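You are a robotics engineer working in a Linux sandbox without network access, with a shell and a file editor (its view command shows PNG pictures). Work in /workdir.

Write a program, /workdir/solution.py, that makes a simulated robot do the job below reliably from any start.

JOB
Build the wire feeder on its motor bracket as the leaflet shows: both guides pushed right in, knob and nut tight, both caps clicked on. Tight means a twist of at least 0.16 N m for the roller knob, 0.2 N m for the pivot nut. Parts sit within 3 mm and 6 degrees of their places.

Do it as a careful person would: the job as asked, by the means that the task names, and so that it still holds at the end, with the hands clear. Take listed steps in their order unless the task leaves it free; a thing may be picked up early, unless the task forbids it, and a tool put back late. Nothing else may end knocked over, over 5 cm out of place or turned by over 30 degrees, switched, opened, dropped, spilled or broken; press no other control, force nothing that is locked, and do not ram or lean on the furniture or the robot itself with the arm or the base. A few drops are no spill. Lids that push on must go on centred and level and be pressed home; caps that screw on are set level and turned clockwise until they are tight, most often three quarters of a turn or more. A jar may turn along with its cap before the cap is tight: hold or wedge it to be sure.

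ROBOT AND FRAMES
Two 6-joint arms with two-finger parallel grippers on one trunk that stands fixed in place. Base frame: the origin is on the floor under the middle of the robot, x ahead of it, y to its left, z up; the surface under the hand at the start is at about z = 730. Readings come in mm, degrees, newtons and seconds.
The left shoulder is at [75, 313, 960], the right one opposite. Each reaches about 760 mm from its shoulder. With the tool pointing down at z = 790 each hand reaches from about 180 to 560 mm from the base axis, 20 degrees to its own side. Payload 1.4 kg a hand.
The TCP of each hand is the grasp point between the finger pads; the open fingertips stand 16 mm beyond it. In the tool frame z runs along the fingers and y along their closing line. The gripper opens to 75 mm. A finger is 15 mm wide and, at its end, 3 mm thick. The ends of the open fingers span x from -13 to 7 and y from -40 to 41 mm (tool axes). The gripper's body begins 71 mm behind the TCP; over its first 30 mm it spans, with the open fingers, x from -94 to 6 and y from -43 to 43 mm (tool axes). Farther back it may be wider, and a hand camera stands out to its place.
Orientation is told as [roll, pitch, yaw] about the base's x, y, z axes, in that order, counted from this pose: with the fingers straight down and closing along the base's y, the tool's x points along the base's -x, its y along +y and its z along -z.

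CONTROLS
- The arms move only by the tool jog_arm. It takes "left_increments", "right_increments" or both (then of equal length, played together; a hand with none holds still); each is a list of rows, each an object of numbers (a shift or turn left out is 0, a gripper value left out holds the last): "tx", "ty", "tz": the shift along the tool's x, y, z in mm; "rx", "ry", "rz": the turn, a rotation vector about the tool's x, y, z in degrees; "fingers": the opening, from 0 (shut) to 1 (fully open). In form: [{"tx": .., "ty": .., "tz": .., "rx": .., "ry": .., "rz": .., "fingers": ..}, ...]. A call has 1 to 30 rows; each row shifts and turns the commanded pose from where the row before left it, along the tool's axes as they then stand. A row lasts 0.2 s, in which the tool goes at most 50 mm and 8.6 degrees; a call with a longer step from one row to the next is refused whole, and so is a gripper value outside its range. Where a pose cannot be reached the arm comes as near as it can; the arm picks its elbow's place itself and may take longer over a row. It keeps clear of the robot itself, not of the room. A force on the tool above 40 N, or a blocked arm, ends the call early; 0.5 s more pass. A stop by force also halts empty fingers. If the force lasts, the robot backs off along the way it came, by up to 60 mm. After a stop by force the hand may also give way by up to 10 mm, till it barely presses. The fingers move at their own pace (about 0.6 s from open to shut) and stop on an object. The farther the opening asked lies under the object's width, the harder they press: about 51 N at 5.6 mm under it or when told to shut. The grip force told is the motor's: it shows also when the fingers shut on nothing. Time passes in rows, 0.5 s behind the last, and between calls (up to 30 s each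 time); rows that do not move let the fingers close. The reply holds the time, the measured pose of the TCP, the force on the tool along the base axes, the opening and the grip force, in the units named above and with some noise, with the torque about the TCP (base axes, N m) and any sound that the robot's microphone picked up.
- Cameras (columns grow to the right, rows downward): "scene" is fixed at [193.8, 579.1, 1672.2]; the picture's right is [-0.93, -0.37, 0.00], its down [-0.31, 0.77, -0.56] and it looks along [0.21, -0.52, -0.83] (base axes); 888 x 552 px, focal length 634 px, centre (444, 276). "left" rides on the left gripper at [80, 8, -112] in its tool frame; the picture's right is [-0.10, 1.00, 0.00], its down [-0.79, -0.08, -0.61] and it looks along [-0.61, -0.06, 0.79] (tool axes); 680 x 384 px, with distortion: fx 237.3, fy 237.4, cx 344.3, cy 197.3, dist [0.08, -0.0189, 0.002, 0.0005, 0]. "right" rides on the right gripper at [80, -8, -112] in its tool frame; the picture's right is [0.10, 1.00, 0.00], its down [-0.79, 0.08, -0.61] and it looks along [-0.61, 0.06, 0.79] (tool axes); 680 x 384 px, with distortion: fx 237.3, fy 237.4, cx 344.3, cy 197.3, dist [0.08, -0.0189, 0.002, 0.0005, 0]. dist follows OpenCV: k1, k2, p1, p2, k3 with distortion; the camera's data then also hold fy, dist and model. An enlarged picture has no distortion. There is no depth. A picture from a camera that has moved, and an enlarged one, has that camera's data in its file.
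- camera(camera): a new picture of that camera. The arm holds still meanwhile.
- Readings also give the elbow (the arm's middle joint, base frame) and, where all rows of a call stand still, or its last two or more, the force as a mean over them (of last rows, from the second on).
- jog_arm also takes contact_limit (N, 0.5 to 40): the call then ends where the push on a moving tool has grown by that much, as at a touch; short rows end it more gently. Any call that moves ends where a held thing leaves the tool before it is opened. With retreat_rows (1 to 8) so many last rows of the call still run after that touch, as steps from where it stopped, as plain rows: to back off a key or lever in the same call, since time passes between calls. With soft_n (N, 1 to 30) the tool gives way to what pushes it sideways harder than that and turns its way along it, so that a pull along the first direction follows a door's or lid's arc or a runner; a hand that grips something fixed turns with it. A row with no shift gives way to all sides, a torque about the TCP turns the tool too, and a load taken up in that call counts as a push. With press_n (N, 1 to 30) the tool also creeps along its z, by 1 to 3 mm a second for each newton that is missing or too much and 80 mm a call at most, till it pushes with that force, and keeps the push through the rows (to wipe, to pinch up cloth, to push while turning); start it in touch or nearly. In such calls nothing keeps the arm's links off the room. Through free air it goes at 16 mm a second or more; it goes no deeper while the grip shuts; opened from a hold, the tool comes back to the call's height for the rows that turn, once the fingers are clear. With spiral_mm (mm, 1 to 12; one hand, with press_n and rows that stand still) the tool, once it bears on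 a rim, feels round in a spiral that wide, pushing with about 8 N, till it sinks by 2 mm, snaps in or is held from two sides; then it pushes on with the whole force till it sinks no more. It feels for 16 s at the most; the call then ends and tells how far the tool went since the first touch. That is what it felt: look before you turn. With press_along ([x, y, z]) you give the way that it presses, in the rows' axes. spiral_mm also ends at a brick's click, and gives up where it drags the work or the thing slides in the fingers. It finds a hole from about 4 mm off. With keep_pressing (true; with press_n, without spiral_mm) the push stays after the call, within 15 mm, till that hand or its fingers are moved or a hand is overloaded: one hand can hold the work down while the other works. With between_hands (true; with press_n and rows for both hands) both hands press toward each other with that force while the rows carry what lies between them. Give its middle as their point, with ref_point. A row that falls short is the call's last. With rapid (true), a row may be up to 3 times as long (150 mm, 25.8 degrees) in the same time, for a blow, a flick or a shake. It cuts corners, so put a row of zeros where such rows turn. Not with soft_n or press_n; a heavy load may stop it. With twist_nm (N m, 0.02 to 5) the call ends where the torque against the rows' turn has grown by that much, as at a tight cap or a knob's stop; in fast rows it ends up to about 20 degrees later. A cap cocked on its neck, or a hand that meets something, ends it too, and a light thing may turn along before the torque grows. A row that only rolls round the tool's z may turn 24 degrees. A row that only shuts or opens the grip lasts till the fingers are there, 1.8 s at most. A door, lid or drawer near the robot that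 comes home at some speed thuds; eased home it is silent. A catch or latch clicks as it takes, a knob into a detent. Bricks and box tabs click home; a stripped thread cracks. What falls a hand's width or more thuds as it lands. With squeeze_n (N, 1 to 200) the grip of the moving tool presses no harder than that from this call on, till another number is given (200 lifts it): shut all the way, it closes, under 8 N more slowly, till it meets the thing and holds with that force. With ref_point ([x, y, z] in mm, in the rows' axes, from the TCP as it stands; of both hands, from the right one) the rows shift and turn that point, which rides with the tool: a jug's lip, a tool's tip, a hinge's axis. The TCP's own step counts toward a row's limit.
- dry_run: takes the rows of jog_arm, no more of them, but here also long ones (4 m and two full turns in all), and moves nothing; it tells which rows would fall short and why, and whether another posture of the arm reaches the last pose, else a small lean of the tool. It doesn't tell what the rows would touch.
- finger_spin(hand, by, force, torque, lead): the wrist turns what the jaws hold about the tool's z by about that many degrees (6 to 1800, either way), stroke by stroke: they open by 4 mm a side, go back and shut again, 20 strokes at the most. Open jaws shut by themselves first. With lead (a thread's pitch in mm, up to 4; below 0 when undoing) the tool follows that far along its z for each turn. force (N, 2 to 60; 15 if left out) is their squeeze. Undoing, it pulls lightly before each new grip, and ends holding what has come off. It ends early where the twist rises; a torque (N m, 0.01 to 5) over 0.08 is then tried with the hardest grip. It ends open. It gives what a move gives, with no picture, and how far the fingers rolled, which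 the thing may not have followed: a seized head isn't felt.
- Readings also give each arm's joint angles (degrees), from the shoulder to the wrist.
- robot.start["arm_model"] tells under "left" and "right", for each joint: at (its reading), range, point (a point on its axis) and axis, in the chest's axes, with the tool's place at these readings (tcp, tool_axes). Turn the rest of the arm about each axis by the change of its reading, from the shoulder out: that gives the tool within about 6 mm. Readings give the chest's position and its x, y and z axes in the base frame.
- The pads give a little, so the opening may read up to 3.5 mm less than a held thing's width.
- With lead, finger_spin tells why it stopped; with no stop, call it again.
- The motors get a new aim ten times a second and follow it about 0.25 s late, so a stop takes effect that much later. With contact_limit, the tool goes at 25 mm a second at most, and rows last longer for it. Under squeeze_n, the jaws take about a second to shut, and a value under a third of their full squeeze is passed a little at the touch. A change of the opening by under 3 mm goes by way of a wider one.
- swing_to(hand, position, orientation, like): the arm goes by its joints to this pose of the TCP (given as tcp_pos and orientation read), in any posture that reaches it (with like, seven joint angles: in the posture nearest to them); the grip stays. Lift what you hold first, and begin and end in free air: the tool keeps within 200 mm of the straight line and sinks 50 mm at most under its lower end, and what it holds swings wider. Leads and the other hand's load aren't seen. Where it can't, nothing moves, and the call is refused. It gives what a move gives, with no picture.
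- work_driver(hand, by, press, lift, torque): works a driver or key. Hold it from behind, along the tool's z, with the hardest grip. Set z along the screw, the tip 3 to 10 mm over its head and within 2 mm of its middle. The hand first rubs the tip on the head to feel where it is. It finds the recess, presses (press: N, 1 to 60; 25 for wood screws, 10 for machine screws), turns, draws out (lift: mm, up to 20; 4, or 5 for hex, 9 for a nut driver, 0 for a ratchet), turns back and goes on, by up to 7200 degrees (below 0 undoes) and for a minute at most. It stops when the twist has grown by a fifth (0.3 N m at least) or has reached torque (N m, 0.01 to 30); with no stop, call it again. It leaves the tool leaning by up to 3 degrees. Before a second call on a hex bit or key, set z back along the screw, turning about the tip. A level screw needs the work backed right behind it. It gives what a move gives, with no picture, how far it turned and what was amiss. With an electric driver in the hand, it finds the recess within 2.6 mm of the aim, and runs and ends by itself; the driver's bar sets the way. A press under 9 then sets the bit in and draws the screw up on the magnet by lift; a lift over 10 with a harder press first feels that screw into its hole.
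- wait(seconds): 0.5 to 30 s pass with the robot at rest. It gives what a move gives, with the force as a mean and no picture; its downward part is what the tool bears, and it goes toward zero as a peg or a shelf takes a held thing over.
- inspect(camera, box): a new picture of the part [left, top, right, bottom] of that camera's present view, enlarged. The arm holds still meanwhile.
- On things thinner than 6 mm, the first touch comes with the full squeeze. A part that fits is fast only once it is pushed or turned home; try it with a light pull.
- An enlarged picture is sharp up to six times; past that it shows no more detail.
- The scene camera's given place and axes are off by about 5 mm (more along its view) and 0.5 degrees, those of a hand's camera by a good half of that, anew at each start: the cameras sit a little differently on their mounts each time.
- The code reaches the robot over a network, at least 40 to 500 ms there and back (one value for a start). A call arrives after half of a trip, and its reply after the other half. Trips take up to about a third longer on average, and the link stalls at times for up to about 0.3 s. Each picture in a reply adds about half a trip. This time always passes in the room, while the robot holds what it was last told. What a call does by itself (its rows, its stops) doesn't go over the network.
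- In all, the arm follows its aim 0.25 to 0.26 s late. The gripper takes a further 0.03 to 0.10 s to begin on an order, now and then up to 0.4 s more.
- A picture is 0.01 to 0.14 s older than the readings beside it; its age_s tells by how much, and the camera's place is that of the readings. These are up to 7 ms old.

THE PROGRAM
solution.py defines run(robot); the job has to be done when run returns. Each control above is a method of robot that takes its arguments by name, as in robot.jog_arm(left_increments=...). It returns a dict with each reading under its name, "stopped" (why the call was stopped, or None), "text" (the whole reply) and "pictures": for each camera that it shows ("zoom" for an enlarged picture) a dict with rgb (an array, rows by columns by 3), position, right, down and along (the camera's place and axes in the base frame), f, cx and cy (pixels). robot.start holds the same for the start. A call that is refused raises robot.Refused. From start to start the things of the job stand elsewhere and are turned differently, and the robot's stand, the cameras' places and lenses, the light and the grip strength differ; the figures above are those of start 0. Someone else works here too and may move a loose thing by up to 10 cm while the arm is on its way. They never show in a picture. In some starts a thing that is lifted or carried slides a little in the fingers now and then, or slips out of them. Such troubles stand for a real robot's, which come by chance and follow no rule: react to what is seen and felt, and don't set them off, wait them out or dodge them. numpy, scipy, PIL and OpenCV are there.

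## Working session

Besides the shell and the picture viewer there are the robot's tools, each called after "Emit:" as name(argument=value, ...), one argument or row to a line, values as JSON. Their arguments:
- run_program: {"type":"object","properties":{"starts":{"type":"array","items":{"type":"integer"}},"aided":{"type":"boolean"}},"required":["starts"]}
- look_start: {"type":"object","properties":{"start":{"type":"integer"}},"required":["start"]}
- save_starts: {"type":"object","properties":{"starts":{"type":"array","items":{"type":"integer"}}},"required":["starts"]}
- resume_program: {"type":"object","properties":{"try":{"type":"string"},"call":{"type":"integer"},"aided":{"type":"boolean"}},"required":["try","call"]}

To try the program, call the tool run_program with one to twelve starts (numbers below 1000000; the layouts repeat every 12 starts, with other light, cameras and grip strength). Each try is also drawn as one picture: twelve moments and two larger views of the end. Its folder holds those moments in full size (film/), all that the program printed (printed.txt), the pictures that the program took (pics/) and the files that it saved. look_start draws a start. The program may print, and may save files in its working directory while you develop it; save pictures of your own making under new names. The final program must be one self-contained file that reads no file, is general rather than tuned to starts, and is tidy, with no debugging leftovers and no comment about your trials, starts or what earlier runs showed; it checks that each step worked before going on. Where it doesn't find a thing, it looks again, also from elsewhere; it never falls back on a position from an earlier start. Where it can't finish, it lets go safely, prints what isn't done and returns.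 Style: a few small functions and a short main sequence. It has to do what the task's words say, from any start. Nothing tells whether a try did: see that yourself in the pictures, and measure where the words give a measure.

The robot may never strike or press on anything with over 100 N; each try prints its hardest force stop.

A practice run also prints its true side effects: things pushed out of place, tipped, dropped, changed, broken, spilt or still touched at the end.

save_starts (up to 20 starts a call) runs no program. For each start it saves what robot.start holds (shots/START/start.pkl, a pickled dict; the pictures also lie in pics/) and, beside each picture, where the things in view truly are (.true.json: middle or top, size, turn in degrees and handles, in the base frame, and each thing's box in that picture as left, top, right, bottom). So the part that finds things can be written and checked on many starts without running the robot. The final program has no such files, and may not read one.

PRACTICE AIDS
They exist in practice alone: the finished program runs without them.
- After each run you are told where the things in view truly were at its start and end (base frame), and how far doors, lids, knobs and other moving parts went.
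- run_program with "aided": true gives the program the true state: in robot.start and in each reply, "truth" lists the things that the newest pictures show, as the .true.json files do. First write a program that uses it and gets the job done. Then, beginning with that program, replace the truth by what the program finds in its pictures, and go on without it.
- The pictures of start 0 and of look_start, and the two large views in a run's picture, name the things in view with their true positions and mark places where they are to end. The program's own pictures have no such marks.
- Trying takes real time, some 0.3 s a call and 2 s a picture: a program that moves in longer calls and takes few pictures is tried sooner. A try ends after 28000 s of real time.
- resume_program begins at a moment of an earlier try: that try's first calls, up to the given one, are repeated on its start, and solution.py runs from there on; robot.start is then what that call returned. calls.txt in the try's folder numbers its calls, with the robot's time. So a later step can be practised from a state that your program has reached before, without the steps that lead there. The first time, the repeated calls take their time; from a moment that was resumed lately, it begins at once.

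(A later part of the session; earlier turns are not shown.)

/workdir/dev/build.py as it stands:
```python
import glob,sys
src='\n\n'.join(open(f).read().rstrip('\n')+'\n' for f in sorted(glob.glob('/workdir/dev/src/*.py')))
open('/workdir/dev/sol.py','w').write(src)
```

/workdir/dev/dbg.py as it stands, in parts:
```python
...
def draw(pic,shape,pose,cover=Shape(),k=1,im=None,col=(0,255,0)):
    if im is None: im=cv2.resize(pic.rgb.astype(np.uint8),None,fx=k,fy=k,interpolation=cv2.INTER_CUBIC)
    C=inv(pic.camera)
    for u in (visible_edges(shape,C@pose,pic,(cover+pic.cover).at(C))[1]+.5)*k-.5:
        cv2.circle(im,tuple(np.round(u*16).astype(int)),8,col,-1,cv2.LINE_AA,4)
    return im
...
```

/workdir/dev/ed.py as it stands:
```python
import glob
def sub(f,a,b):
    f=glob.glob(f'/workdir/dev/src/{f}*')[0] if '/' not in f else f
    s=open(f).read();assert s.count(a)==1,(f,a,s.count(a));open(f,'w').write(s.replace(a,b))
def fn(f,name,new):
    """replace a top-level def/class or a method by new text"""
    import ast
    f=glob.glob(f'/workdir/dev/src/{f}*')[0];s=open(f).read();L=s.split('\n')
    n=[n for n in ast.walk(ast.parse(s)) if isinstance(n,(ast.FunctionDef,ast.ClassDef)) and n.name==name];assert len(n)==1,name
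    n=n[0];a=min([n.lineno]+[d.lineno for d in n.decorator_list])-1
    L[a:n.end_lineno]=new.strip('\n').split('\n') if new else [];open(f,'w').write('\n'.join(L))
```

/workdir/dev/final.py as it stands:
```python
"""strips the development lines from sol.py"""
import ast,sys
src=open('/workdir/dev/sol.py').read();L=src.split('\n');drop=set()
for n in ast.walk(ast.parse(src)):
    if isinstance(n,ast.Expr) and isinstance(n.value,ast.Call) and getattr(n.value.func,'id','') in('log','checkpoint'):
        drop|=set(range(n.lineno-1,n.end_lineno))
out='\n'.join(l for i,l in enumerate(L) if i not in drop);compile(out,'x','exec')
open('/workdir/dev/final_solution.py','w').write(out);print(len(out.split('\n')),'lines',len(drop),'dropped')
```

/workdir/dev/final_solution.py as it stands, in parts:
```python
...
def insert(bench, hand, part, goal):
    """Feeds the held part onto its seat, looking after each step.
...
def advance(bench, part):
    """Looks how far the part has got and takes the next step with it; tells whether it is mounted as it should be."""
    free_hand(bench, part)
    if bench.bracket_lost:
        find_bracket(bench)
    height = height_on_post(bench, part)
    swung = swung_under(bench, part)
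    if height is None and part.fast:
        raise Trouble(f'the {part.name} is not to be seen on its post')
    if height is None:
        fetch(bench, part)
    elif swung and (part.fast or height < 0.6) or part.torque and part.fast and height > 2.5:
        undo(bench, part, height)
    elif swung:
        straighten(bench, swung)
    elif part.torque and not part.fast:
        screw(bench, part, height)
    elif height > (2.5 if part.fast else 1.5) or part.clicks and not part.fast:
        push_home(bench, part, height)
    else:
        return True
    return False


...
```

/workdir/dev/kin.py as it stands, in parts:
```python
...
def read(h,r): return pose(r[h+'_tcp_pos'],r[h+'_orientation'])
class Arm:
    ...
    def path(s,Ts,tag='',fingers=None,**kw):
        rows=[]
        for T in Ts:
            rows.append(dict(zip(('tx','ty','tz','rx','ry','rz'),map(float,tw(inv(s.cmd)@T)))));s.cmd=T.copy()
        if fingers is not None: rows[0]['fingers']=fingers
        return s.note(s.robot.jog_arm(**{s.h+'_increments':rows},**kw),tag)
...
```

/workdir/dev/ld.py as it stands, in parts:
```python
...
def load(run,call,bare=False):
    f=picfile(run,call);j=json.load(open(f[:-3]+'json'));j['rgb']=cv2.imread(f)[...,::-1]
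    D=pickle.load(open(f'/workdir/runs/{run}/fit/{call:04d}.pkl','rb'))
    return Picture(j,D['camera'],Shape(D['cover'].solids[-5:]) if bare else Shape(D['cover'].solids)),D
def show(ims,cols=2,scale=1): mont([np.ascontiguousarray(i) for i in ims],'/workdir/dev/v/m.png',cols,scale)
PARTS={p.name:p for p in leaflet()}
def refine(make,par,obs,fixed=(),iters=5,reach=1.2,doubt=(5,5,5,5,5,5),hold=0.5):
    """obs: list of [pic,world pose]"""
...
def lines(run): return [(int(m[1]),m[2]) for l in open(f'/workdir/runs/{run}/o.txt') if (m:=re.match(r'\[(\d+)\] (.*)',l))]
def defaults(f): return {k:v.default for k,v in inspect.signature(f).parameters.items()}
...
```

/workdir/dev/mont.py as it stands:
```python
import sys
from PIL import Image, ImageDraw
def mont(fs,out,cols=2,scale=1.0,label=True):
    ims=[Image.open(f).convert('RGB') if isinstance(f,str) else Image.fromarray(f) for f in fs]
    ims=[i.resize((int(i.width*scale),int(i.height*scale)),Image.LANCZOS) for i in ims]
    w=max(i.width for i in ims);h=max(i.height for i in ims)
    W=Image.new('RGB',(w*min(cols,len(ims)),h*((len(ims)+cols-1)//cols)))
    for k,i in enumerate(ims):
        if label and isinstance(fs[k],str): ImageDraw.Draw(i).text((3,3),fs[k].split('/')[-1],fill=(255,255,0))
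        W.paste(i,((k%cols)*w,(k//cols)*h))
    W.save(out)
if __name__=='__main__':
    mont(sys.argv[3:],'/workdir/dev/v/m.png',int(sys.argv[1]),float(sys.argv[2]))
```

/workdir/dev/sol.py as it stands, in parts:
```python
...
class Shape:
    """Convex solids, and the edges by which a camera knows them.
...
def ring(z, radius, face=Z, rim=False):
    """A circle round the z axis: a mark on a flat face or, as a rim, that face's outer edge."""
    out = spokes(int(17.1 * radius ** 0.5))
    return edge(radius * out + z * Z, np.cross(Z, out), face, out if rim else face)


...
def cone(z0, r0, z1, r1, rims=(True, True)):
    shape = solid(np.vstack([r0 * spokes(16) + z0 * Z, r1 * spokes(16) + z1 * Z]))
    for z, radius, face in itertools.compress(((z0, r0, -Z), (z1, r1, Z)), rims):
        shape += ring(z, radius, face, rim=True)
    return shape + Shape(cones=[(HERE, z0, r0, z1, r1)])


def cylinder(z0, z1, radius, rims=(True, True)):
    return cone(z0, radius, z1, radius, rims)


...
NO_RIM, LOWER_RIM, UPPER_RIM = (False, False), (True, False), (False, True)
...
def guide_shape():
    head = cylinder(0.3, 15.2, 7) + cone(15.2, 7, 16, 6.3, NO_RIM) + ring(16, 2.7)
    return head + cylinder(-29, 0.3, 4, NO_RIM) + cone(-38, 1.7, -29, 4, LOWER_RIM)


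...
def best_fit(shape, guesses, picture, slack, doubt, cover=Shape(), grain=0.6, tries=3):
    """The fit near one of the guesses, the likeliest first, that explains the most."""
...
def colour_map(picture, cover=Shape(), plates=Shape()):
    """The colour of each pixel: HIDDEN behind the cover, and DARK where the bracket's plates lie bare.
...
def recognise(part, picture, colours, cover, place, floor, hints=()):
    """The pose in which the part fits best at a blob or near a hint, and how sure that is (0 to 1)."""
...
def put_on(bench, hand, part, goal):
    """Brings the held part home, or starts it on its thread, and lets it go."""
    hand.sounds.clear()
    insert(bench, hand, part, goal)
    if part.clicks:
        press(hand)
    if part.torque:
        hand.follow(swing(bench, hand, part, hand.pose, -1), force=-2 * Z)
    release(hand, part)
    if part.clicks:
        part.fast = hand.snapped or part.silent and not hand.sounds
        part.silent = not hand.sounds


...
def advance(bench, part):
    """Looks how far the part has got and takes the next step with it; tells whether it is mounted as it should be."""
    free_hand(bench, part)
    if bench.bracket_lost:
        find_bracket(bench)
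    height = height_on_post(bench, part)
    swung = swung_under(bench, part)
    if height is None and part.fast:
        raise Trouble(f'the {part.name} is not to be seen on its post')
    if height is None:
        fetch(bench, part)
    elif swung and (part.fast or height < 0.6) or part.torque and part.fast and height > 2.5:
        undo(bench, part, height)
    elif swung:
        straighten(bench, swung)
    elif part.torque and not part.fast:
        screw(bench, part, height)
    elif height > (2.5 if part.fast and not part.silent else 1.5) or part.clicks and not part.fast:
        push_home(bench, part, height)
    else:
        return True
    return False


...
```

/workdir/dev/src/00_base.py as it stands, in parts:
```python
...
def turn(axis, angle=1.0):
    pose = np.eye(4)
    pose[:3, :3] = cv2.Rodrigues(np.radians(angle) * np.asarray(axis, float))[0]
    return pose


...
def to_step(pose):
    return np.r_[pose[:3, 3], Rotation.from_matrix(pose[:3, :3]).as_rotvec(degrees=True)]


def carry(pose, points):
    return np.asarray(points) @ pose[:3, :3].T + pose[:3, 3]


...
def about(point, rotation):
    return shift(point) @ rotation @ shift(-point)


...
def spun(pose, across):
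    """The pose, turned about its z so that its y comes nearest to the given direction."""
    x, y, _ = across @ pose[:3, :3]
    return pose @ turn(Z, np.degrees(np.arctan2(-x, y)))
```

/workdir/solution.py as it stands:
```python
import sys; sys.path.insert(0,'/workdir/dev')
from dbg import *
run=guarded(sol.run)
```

```bash
cd /workdir/dev; python3 - <<'E'
from ld import *
ims=[]
for c in (152,155):
    p,D=load('043_start80',c);ims+=[p.rgb.astype(np.uint8),draw(p,PARTS['outlet guide'].shape,D['T'])]
show([cv2.resize(i[:,140:540],None,fx=1.6,fy=1.6,interpolation=cv2.INTER_CUBIC) for i in ims],2,1)
E
```

```text
(no output)
```

View /workdir/dev/v/m.png

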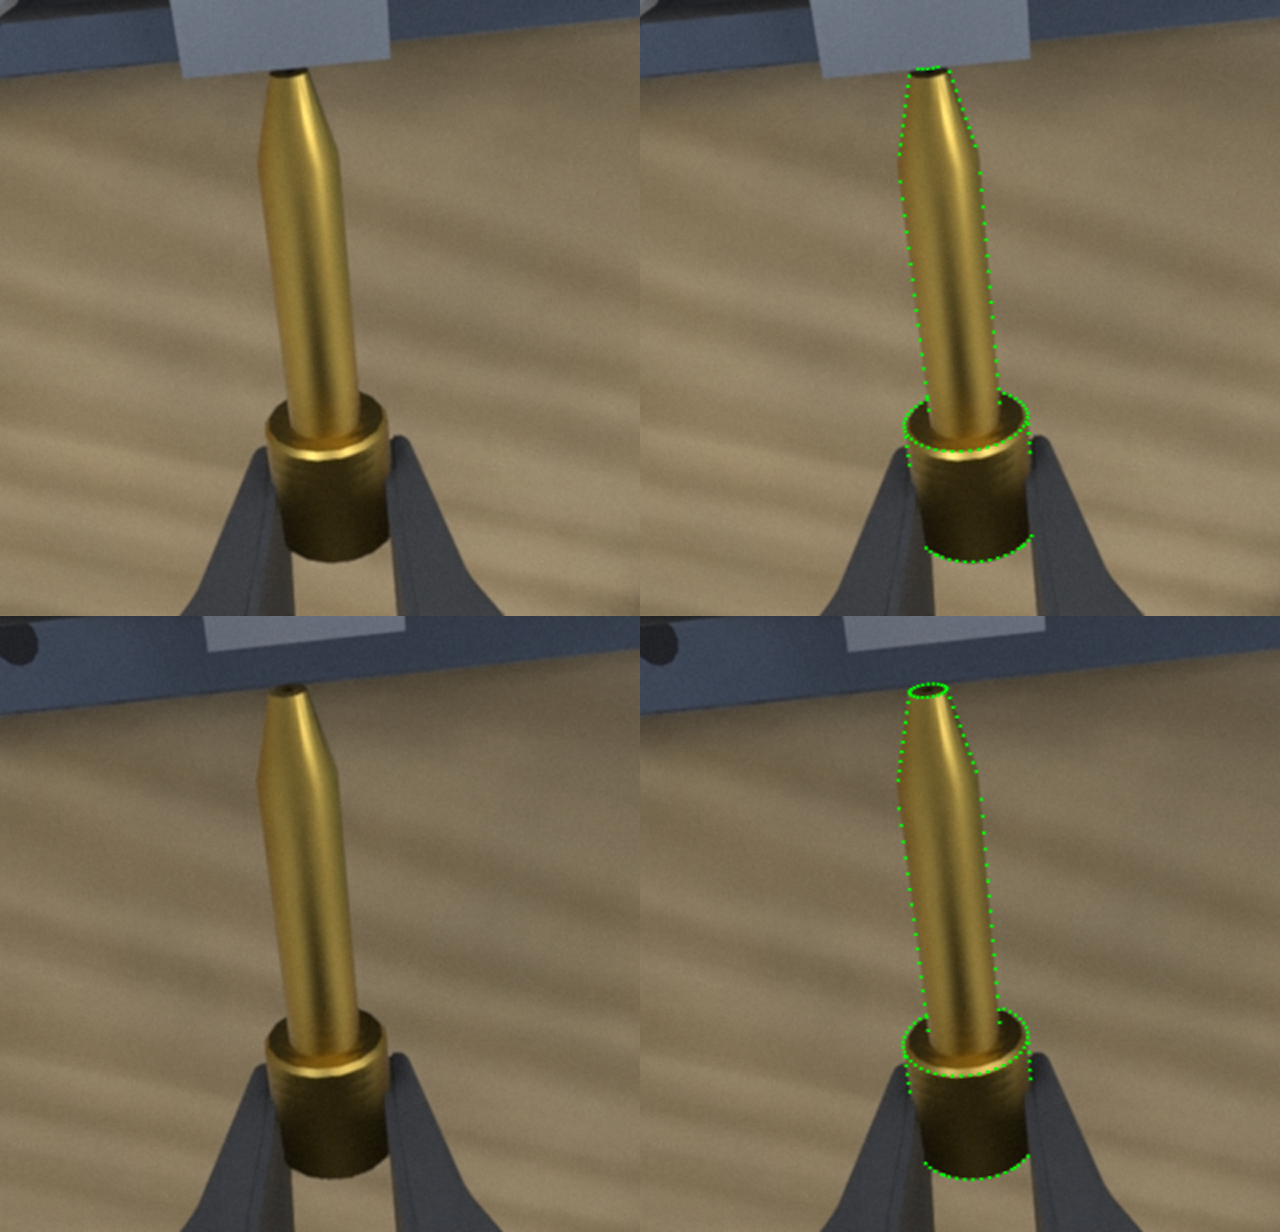

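```bash
cd /workdir/dev; cat > u1.py <<'E'
from ld import *
def seqs(runs,name):
    out=[]
    for r in runs:
        cur=None
        L=lines(r)
        for i,(c,l) in enumerate(L):
            if l.startswith('closed'): cur=[];out.append(cur)
            if l.startswith('held '+name):
                n=L[i+1][1];h=float(n.split(']')[1].split()[0]) if n.startswith('off ') else 99
                cur.append((r,c,h))
    return [s for s in out if len(s)>3]
RUNS=[d.split('/')[-1] for d in sorted(glob.glob('../runs/04[013]*'))]
def make(z0=0.,r0=6.3,z1=.8,R=7.,z2=15.2,z3=16.,r3=6.3,rb=2.7,rs=4.,zc=-29.,zt=-38.,rt=1.7):
    head=cone(z0,r0,z1,R,LOWER_RIM)+cylinder(z1,z2,R)+cone(z2,R,z3,r3,UPPER_RIM)+ring(z3,rb)
    return head+cylinder(zc,z0,rs,NO_RIM)+cone(zt,rt,zc,rs,LOWER_RIM)
if __name__=='__main__':
  for name in ('outlet guide','inlet guide'):
    obs=[]
    for s in seqs(RUNS,name):
        for r,c,h in s[:2]:
            p,D=load(r,c);T=D['T']
            T,q,e=best_fit(make(),[T@turn(Y,a) for a in (0,-4,4)],p,3,(4,1,4,1.5,5,.001));obs.append([p,T,(4,1,4,1.5,5,.001)])
    print(name,len(obs));refine(make,defaults(make),obs,fixed=('z1','zt'),reach=.6)
E
python3 u1.py
```

```text
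outlet guide 86
rms,q [0.05 0.83] z0=0.09 r0=6.46 z1=0.80 R=6.93 z2=15.54 z3=16.09 r3=6.32 rb=2.91 rs=3.96 zc=-29.94 zt=-38.00 rt=1.74
inlet guide 72
rms,q [0.04 0.89] z0=0.09 r0=6.58 z1=0.80 R=6.96 z2=15.58 z3=16.27 r3=6.37 rb=2.91 rs=4.02 zc=-29.89 zt=-38.00 rt=1.79
```

```bash
cd /workdir/dev; cat > u2.py <<'E'
from u1 import *
V=dict(old=guide_shape(),new=make(z0=.1,r0=6.5,z1=.8,R=6.95,z2=15.55,z3=16.2,r3=6.35,rb=2.9,zc=-29.9,rt=1.75))
for name in ('outlet guide','inlet guide'):
    dev={k:[] for k in V};Q={k:[] for k in V}
    for s in seqs(RUNS,name):
        pics=[load(r,c) for r,c,h in s[:9]];line=''
        for k,S in V.items():
            prev=inv(pics[0][0].camera)@pics[0][1]['guesses'][0];out=[]
            for (p,D),(r,c,h) in zip(pics,s):
                g=p.camera@prev;g=spun(g,D['guesses'][0][:3,1]);piv=11*Z
                T,q,e=best_fit(S,[g@about(piv,turn(Y,a)) for a in (0,-6,6,-12,12,-18,18)[:7 if h>35 else 3]],p,4,(4,1,4,1.5,5,.001))
                prev=inv(p.camera)@T;out.append(prev);Q[k].append(q)
            t=np.array([to_step(inv(out[0])@o)[4] for o in out]);d=np.abs(np.diff(t));dev[k]+=list(d)
            if d.max()>2: line+=f' {k} {t.round(1)}'
        if line: print(s[0][:2],line)
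    for k in V: d=np.array(dev[k]);print(name,k,len(d),'flips',(d>2).sum(),'median',np.median(d).round(2),'q',np.percentile(Q[k],[0,5,50]))
E
python3 u2.py
```

```text
('040_start50', 141)  old [-0.   0.2  0.3  0.3  0.  -0.   0.4  0.6 -4.4]
('040_start53', 161)  old [-0.  -0.1 -0.1 -0.1 -0.1 -0.3  0.5 -4.6 -4.6]
('040_start54', 177)  old [ 0.   0.  -5.1 -5.1 -5.1 -5.3 -5.4 -5.4 -5.4]
('040_start57', 136)  old [ 0.   0.2  0.2  0.1 -4.8  0.5  0.3  0.2  0.1]
('041_start60', 194)  old [ 0.  -0.1 -0.  -0.   0.  -0.  -0.3 -4.9 -4.7]
('041_start61', 138)  old [-0.   0.2  0.2  0.4  0.3  0.1 -0.  -4.3 -4.2]
('041_start62', 151)  old [ 0.   0.1  0.1  0.1  0.1  0.1 -0.1 -0.1 -4.6]
('041_start65', 163)  old [ 0.   4.4  4.5  4.7  4.7  4.6  4.6 -0.3  0. ]
('043_start73', 220)  new [-0.  -1.2 -1.  -0.4 -0.2  1.9]
('043_start77', 191)  old [ 0.   0.   0.1  0.1 -0.1  0.4  0.6 -4.5 -4.5]
('043_start78', 229)  old [-0.   5.9  5.9  5.9  6.3]
('043_start79', 196)  old [-0.   5.8  5.6  5.7  6.   5.9  5.8  5.8  5.8]
('043_start80', 140)  old [-0.   0.7 -4.   1.3 -3.8  1.4 -3.7  1.3  1.3]
('043_start80', 212)  old [ 0.  -5.   0.4  0.3 -5.3  0.1 -5.5  0.  -0.2]
('043_start81', 139)  old [-0.   0.7  1.1 -4.2  1.3  0.9  2.2  1.2  0.9]
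outlet guide old 322 flips 27 median 0.11 q [0.51 0.64 0.8 ]
outlet guide new 322 flips 1 median 0.07 q [0.56 0.78 0.88]
('040_start48', 111)  old [-0.  -0.5 -0.8 -0.   0.  -5.1  0.5 -1.4 -5.7]
('041_start60', 109)  old [ 0.  -0.3 -4.3 -4.2 -4.3 -4.2 -4.2 -4.4 -4.5]
('043_start72', 124)  old [ 0.  -0.3  0.1 -0.  -0.2  0.1  2.6  2.2 -1.4]
inlet guide old 288 flips 6 median 0.1 q [0.52 0.75 0.81]
inlet guide new 288 flips 0 median 0.04 q [0.72 0.85 0.91]
```

```bash
cd /workdir/dev; python3 - <<'E'
from ed import *
fn('20_','guide_shape','''
def guide_shape():
    head = cone(0.1, 6.5, 0.8, 6.95, LOWER_RIM) + cylinder(0.8, 15.55, 6.95) + cone(15.55, 6.95, 16.2, 6.35, UPPER_RIM)
    return head + ring(16.2, 2.9) + cylinder(-29.9, 0.1, 4, NO_RIM) + cone(-38, 1.75, -29.9, 4, LOWER_RIM)
''')
E
python3 build.py; cat > u3.py <<'E'
from u1 import *
for name,P in PARTS.items():
    n=0;fl=[];Q=[]
    for r in RUNS:
        L=lines(r)
        for i,(c,l) in enumerate(L):
            if l.startswith('held '+name) and L[i+1][1].startswith('off '):
                h=float(L[i+1][1].split(']')[1].split()[0]);st=np.array(l.split('[')[2].split(']')[0].split(),float);q=float(l.split()[-2])
                if h>P.travel+2:
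                    n+=1;Q.append(q)
                    if norm(st[3:])>2.5 or norm(st[:3])>1.5: fl.append(f'{r[-2:]}:{c}({st[4]:.0f},{q})')
    print(name,n,len(fl),np.percentile(Q,[0,10,50]),*fl[:14])
E
python3 u3.py
```

```text
inlet guide 111 2 [0.74 0.77 0.8 ] 60:115(-4,0.93) 72:130(0,0.89)
outlet guide 119 23 [0.62 0.69 0.8 ] 51:164(-1,0.86) 54:183(-5,0.72) 56:149(-1,0.88) 66:197(1,0.8) 71:217(-1,0.92) 79:199(6,0.79) 80:146(-5,0.79) 80:149(5,0.8) 80:152(-5,0.84) 80:155(5,0.79) 80:158(-5,0.82) 80:164(5,0.81) 80:167(-5,0.82) 80:170(5,0.8)
drive roller 49 0 [0.71 0.77 0.83]
roller knob 140 20 [0.27 0.28 0.34] 58:276(-5,0.34) 58:288(6,0.28) 58:292(5,0.27) 58:300(5,0.27) 58:304(-6,0.34) 58:352(12,0.33) 58:356(-7,0.32) 58:360(7,0.28) 58:368(-6,0.32) 58:428(-6,0.29) 58:432(-6,0.33) 58:464(-5,0.31) 58:528(-6,0.36) 58:532(-6,0.35)
pressure arm 51 1 [0.48 0.54 0.64] 71:533(-1,0.57)
pivot nut 67 0 [0.69 0.76 0.83]
pressure bearing 55 0 [0.85 0.86 0.9 ]
bearing cap 58 3 [0.63 0.74 0.85] 70:812(1,0.63) 76:853(4,0.82) 82:814(4,0.88)
tension lever 59 3 [0.55 0.58 0.63] 70:847(1,0.65) 75:853(-6,0.72) 82:844(-2,0.55)
lever cap 58 0 [0.72 0.8  0.86]
```

```bash
cd /workdir/dev; python3 - <<'E'
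from ed import *
sub('90_',"2.5 if part.fast and not part.silent else 1.5","2.5 if part.fast else 1.5")
sub('70_',"part.fast = hand.snapped or part.silent and not hand.sounds","part.fast = hand.snapped if hand.sounds else part.fast or part.silent")
E
python3 build.py; ./rg 043_start82 130 165 | cut -c1-130; ./rg 043_start74 436 480 | cut -c1-130; cat e2.py e3.py
```

```text
[132] CHECKPOINT inlet guide t 199.50 cpu 49.58
[134] seated inlet guide [-0.44 -0.55 0.55 0.19 -0.47 -0. ] 0.80
[134] CHECKPOINT outlet guide t 199.50 cpu 49.89
[134] plan outlet guide 3.47 direct 3.47 here 1.69 1 spin 0 tilt -82.50 2 hold 0
[138] loose outlet guide [ 323.26 -269.98 741.24] [ 0.93 -0.17 0.33] moved [-0.06 0.34 0.31] 0.48
[138] plan outlet guide 0.61 direct 0.61 here -2.19 1 spin 0 tilt -67.50 2 hold 0
[141] near [0.61 0.82 0.55] 0.59
[143] at grip [ 0.49 -0.25 0.28 -0.17 -0.02 0.04]
[144] closed 12.30 57.10
[145] TROUBLE the outlet guide has slipped out
[145] CHECKPOINT outlet guide t 221.20 cpu 51.04
[146] SAID ['stopped in row 1 (right hand): the held thing left the tool; the commanded pose is now the measured one']
[146] TROUBLE stopped in row 1 (right hand): the held thing left the tool; the commanded pose is now the measured one
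[146] CHECKPOINT outlet guide t 222.30 cpu 51.10
[153] blob [ 315.94 -271.92 744. ] [('outlet guide', 0.57), ('pivot nut', 0.04), ('lever cap', 0.17)]
[153] plan outlet guide 6.22 direct 6.22 here 4.01 1 spin 0 tilt -90.00 2 hold 0
[156] loose outlet guide [ 324.7 -274.25 742.68] [ 0.98 -0.21 -0.05] moved [ 1.1 -0.24 -0.01] 0.45
[156] plan outlet guide 3.49 direct 3.49 here 0.53 1 spin 0 tilt -90.00 2 hold 0
[159] near [-2.15 0.06 4. ] 0.55
[161] at grip [ 0.66 -0.56 -0.01 0.12 0.19 0.04]
[162] closed 12.60 57.40
[164] held outlet guide [10.32 0.13 11.82] [-0.43 0.13 -0.04 0.23 -0.33 0. ] 0.77 69.41
[164] seat cost 1.88
[436] tighten 0.24 0.32 25.20 1.16
[437] tighten 0.39 0.44 25.20 1.18
[438] tighten 0.66 0.71 25.40 0.97
[441] CHECKPOINT roller knob t 566.10 cpu 59.41
[443] seated roller knob [-0.01 -0. 0.16 -0.33 0.16 -0. ] 0.66
[443] CHECKPOINT pressure arm t 566.10 cpu 59.70
[443] plan pressure arm 26.84 direct inf here 4.20 0 spin 0 tilt 22.50 2 hold 0
[447] loose pressure arm [185.01 265.78 730.39] [ 0.01 -0.01 1. ] moved [-1.52 -0.81 2.32] 0.66
[447] plan pressure arm 23.29 direct inf here 0.66 0 spin 0 tilt 22.50 2 hold 0
[450] near [-0. 0.11 0.17] 0.67
[452] at grip [ 2.7 -0.22 -5.49 0.16 0.42 -0.01]
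[453] at grip [ 4.32 -0.58 -3.84 0.21 0.94 0.41]
[453] TROUBLE the fingers have landed on something
[453] CHECKPOINT pressure arm t 587.80 cpu 64.23
[453] plan pressure arm 31.15 direct inf here 8.51 0 spin 0 tilt 22.50 2 hold 0
[456] loose pressure arm [185.54 266.04 728.62] [-0.01 0. 1. ] moved [ 0.53 0.26 -1.77] 0.65
[456] plan pressure arm 28.12 direct inf here 5.96 0 spin 0 tilt 22.50 4 hold 0
[459] near [-0.77 0.11 2.84] 0.67
[461] at grip [ 0.17 0.76 -0.63 -0.25 -0.18 0.45]
[462] closed 18.00 52.80
[464] held pressure arm [-4.88 0.35 21.6 ] [ 0.85 0.35 -1. -0.07 -0.79 -1.37] 0.65 85.60
[464] seat cost inf
[464] stopover [393.3 246.5 740. ] [-0. -0. 1.] 21.11 20.02
[469] CHECKPOINT pressure arm t 611.80 cpu 69.06
[473] blob [384.59 372.89 744. ] [('bearing cap', 0.0)]
[474] blob [384.59 372.89 744. ] [('pressure arm', 0.01)]
[475] blob [390.5 201.85 744. ] [('bearing cap', 0.35)]
[476] blob [390.5 201.85 744. ] [('pressure arm', 0.64)]
[476] plan pressure arm 6.03 direct 6.03 here -0.19 0 spin 165 tilt 0.00 3 hold 0
[479] loose pressure arm [390.36 248.65 736.24] [ 0.01 -0. 1. ] moved [-2.92 0.8 -0.76] 0.59
[479] plan pressure arm 2.10 direct 2.10 here -2.62 0 spin 165 tilt 0.00 3 hold 0
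from ld import *
import importlib.util,multiprocessing
tag=sys.argv[1]
if tag=='old':
    sp=importlib.util.spec_from_file_location('o','old/sol_040.py');M=importlib.util.module_from_spec(sp);sys.modules['o']=M;sp.loader.exec_module(M)
else: M=sol
PP={p.name:p for p in M.leaflet()}
def job(d):
    p,D=load(d['run'],d['call']);cov=Shape(p.cover.solids[:-5]);p.cover=Shape(p.cover.solids[-5:])
    col=M.colour_map(p,cov)
    return {n:M.recognise(PP[n],p,col,cov,d['place'],TABLE+5) for n in d['names']}
import time;t0=time.time()
D=[d for d in pickle.load(open('ds.pkl','rb')) if d['run'].startswith('040')]
with multiprocessing.Pool(2) as P: R=P.map(job,D,4)
pickle.dump((D,R),open(f'e2_{tag}.pkl','wb'))

print(tag,len(D),time.time()-t0)
from ld import *
for tag in sys.argv[1:]:
    D,R=pickle.load(open(f'e2_{tag}.pkl','rb'));print('==',tag)
    for n in PARTS:
        t=[(r[n][1],d,r[n][0]) for d,r in zip(D,R) if n in r and d['true']==n];f=sorted([r[n][1] for d,r in zip(D,R) if n in r and d['true']!=n])
        e=np.array([abs(angle_between(T[:3,2],Z)-(d['tilt'] if 'guide' not in n else 84)) for s,d,T in t if s>.3])
        print(f'{n:17}',len(t),'true',np.sort([x[0] for x in t])[[0,1,2,3,len(t)//2]],'false',np.array(f[-4:]),'tilt err',np.sort(e)[[len(e)//2,-4,-3,-2,-1]].round(0))
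```

```bash
cd /workdir/dev; cp e2_new.pkl e2_prev.pkl; python3 e2.py new; python3 e3.py new prev; cat > u4.py <<'E'
from u1 import *
import importlib.util
old=Shape
def oldg():
    head = cylinder(0.3, 15.2, 7) + cone(15.2, 7, 16, 6.3, NO_RIM) + ring(16, 2.7)
    return head + cylinder(-29, 0.3, 4, NO_RIM) + cone(-38, 1.7, -29, 4, LOWER_RIM)
for name in ('outlet guide','inlet guide'):
  P=PARTS[name];R=[]
  for r in RUNS:
    for c,l in lines(r):
        if l.startswith('loose '+name) and float(l.split()[-1])>.2:
            p,D=load(r,c);cov=Shape(p.cover.solids[:-5]);p.cover=Shape(p.cover.solids[-5:]);col=colour_map(p,cov);o=[]
            for S in (oldg(),guide_shape()):
                P.shape=S;T,s=recognise(P,p,col,cov,carry(D['T'],P.mark),735,[D['T']@turn(Y,5)]);o+=[T[2,2],s]
            R.append(o)
  R=np.array(R);print(name);print(R.T)
E
python3 u4.py
```

```text
new 513 292.02346777915955
== new
inlet guide       24 true [0.5  0.61 0.65 0.67 0.83] false [] tilt err [ 1.  1.  3. 22. 24.]
outlet guide      27 true [0.57 0.58 0.6  0.64 0.69] false [0.19 0.2  0.21 0.33] tilt err [ 1.  2. 14. 15. 17.]
drive roller      25 true [0.68 0.7  0.71 0.73 0.78] false [0.24 0.25 0.25 0.4 ] tilt err [1. 2. 2. 2. 2.]
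roller knob       25 true [0.46 0.52 0.53 0.53 0.59] false [0.36 0.37 0.37 0.41] tilt err [ 1.  3.  5.  7. 11.]
pressure arm      29 true [0.   0.07 0.17 0.17 0.56] false [0.13 0.17 0.18 0.24] tilt err [  1.   2.   2.   2. 171.]
pivot nut         23 true [0.55 0.55 0.57 0.6  0.69] false [0.24 0.3  0.36 0.37] tilt err [1. 2. 2. 2. 2.]
pressure bearing  26 true [0.61 0.67 0.7  0.72 0.81] false [0.11 0.16 0.16 0.2 ] tilt err [1. 1. 1. 1. 1.]
bearing cap       22 true [0.69 0.71 0.73 0.76 0.82] false [0.35 0.35 0.4  0.44] tilt err [ 1.  2.  2. 22. 24.]
tension lever     21 true [0.49 0.56 0.58 0.62 0.68] false [0.   0.04 0.05 0.72] tilt err [  1.  78.  93. 113. 159.]
lever cap         22 true [0.68 0.74 0.76 0.78 0.83] false [0.38 0.41 0.42 0.44] tilt err [1. 1. 1. 1. 1.]
== prev
inlet guide       24 true [0.54 0.59 0.63 0.73 0.78] false [] tilt err [ 1.  3.  4. 22. 22.]
outlet guide      27 true [0.05 0.4  0.42 0.5  0.62] false [0.18 0.19 0.19 0.23] tilt err [ 1.  6. 10. 11. 15.]
drive roller      25 true [0.68 0.7  0.71 0.73 0.78] false [0.24 0.25 0.25 0.4 ] tilt err [1. 2. 2. 2. 2.]
roller knob       25 true [0.46 0.52 0.53 0.53 0.59] false [0.36 0.37 0.37 0.41] tilt err [ 1.  3.  5.  7. 11.]
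pressure arm      29 true [0.   0.07 0.17 0.17 0.56] false [0.13 0.17 0.18 0.24] tilt err [  1.   2.   2.   2. 171.]
pivot nut         23 true [0.55 0.55 0.57 0.6  0.69] false [0.24 0.3  0.36 0.37] tilt err [1. 2. 2. 2. 2.]
pressure bearing  26 true [0.61 0.67 0.7  0.72 0.81] false [0.11 0.16 0.16 0.2 ] tilt err [1. 1. 1. 1. 1.]
bearing cap       22 true [0.69 0.71 0.73 0.76 0.82] false [0.35 0.35 0.4  0.44] tilt err [ 1.  2.  2. 22. 24.]
tension lever     21 true [0.49 0.56 0.58 0.62 0.68] false [0.   0.04 0.05 0.72] tilt err [  1.  78.  93. 113. 159.]
lever cap         22 true [0.68 0.74 0.76 0.78 0.83] false [0.38 0.41 0.42 0.44] tilt err [1. 1. 1. 1. 1.]
outlet guide
[[ 0.08  0.16  0.1   0.11  0.1   0.2   0.09  0.1   0.08  0.07  0.05 -0.07  0.08  0.13  0.24  0.07  0.07  0.07  0.1   0.19  0.08  0.11  0.07 -0.05  0.27  0.11 -0.16  0.08  0.07  0.11  0.08  0.04
   0.07  0.1   0.19  0.08  0.1   0.11  0.12 -0.09  0.1   0.15  0.22 -0.12  0.11]
 [ 0.68  0.51  0.63  0.63  0.7   0.76  0.6   0.54  0.73  0.61  0.59  0.61  0.69  0.53  0.66  0.72  0.64  0.74  0.68  0.75  0.7   0.53  0.58  0.42  0.43  0.68  0.57  0.63  0.54  0.67  0.69  0.59
   0.68  0.65  0.76  0.56  0.64  0.71  0.49  0.54  0.48  0.56  0.51  0.45  0.74]
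 [ 0.1   0.09  0.1   0.11  0.1   0.12  0.13  0.1   0.1   0.11  0.1  -0.14  0.1   0.12  0.13  0.09  0.08  0.08  0.1   0.12  0.11  0.1   0.1   0.09  0.1   0.12 -0.15  0.1   0.1   0.13  0.1   0.1
   0.08  0.1   0.12  0.12  0.1   0.1   0.16 -0.16  0.12  0.12  0.15  0.11  0.13]
 [ 0.77  0.54  0.76  0.74  0.78  0.84  0.58  0.68  0.8   0.62  0.69  0.68  0.76  0.66  0.71  0.76  0.69  0.82  0.77  0.81  0.67  0.63  0.65  0.51  0.48  0.74  0.67  0.68  0.61  0.73  0.78  0.63
   0.75  0.74  0.85  0.58  0.72  0.75  0.46  0.56  0.59  0.62  0.5   0.51  0.83]]
inlet guide
[[ 0.07  0.11  0.09  0.1   0.05  0.1   0.07  0.1   0.1   0.09  0.09  0.08 -0.33  0.08  0.09  0.11  0.09  0.1   0.06  0.1   0.07  0.11  0.11  0.09  0.08  0.08 -0.32  0.06  0.08  0.11  0.08  0.1
   0.05  0.1   0.08  0.1   0.1   0.08  0.09  0.08 -0.32  0.09]
 [ 0.87  0.81  0.83  0.82  0.75  0.81  0.79  0.81  0.8   0.81  0.83  0.79  0.75  0.76  0.87  0.84  0.79  0.81  0.73  0.78  0.77  0.88  0.72  0.81  0.85  0.81  0.84  0.78  0.81  0.84  0.83  0.8
   0.75  0.8   0.71  0.79  0.85  0.77  0.87  0.83  0.79  0.78]
 [ 0.09  0.12  0.1   0.11  0.09  0.12  0.09  0.11  0.11  0.1   0.1   0.1  -0.33  0.11  0.1   0.12  0.1   0.11  0.09  0.11  0.09  0.12  0.11  0.1   0.09  0.09 -0.32  0.11  0.1   0.13  0.09  0.11
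   0.09  0.11  0.09  0.11  0.11  0.1   0.1   0.09 -0.32  0.12]
 [ 0.89  0.83  0.88  0.85  0.87  0.84  0.78  0.83  0.86  0.87  0.88  0.85  0.77  0.84  0.92  0.87  0.83  0.85  0.81  0.83  0.77  0.88  0.8   0.85  0.89  0.86  0.85  0.84  0.87  0.88  0.87  0.86
   0.83  0.81  0.71  0.83  0.88  0.86  0.9   0.87  0.82  0.88]]
```

```bash
cd /workdir/dev; cp -r src old/src_043b; python3 build.py; python3 final.py; cp final_solution.py ../solution.py; grep -n -i "log(\|checkpoint\|debug\|truth\|open(\|start [0-9]\|layout" ../solution.py; awk 'length>125' ../solution.py | wc -l; cd /tmp && python3 - <<'E'
import ast,builtins,symtable,sys
src=open('/workdir/solution.py').read();t=ast.parse(src)
sys.path.insert(0,'/workdir');sys.dont_write_bytecode=True;import solution
names={n.id for n in ast.walk(t) if isinstance(n,ast.Name) and isinstance(n.ctx,ast.Load)}|{n.attr for n in ast.walk(t) if isinstance(n,ast.Attribute)}
print('unused globals',[k for k in vars(solution) if k not in names and not k.startswith('__')])
def walk(s):
    for y in s.get_symbols():
        if y.is_global() and y.is_referenced() and not hasattr(solution,y.get_name()) and not hasattr(builtins,y.get_name()): print('undefined',y.get_name(),s.get_name())
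    for c in s.get_children(): walk(c)
walk(symtable.symtable(src,'s','exec'))
for f in ast.walk(t):
    if isinstance(f,ast.FunctionDef):
        L={n.id for n in ast.walk(f) if isinstance(n,ast.Name) and isinstance(n.ctx,ast.Load)};S={n.id for n in ast.walk(f) if isinstance(n,ast.Name) and isinstance(n.ctx,ast.Store)}|{a.arg for a in f.args.args}
        if S-L-{'_'} or f.name not in names and not f.name.startswith('__'): print(f.name,S-L)
E
```

```text
1847 lines 23 dropped
558:    logs = np.log(cv2.GaussianBlur(picture.rgb, (0, 0), 1.0) + 6)
942:        grey = np.log(picture.rgb[..., 1] + 6)
2
unused globals ['run']
undefined side top
undefined x top
undefined y top
undefined z top
undefined spin top
run set()
```

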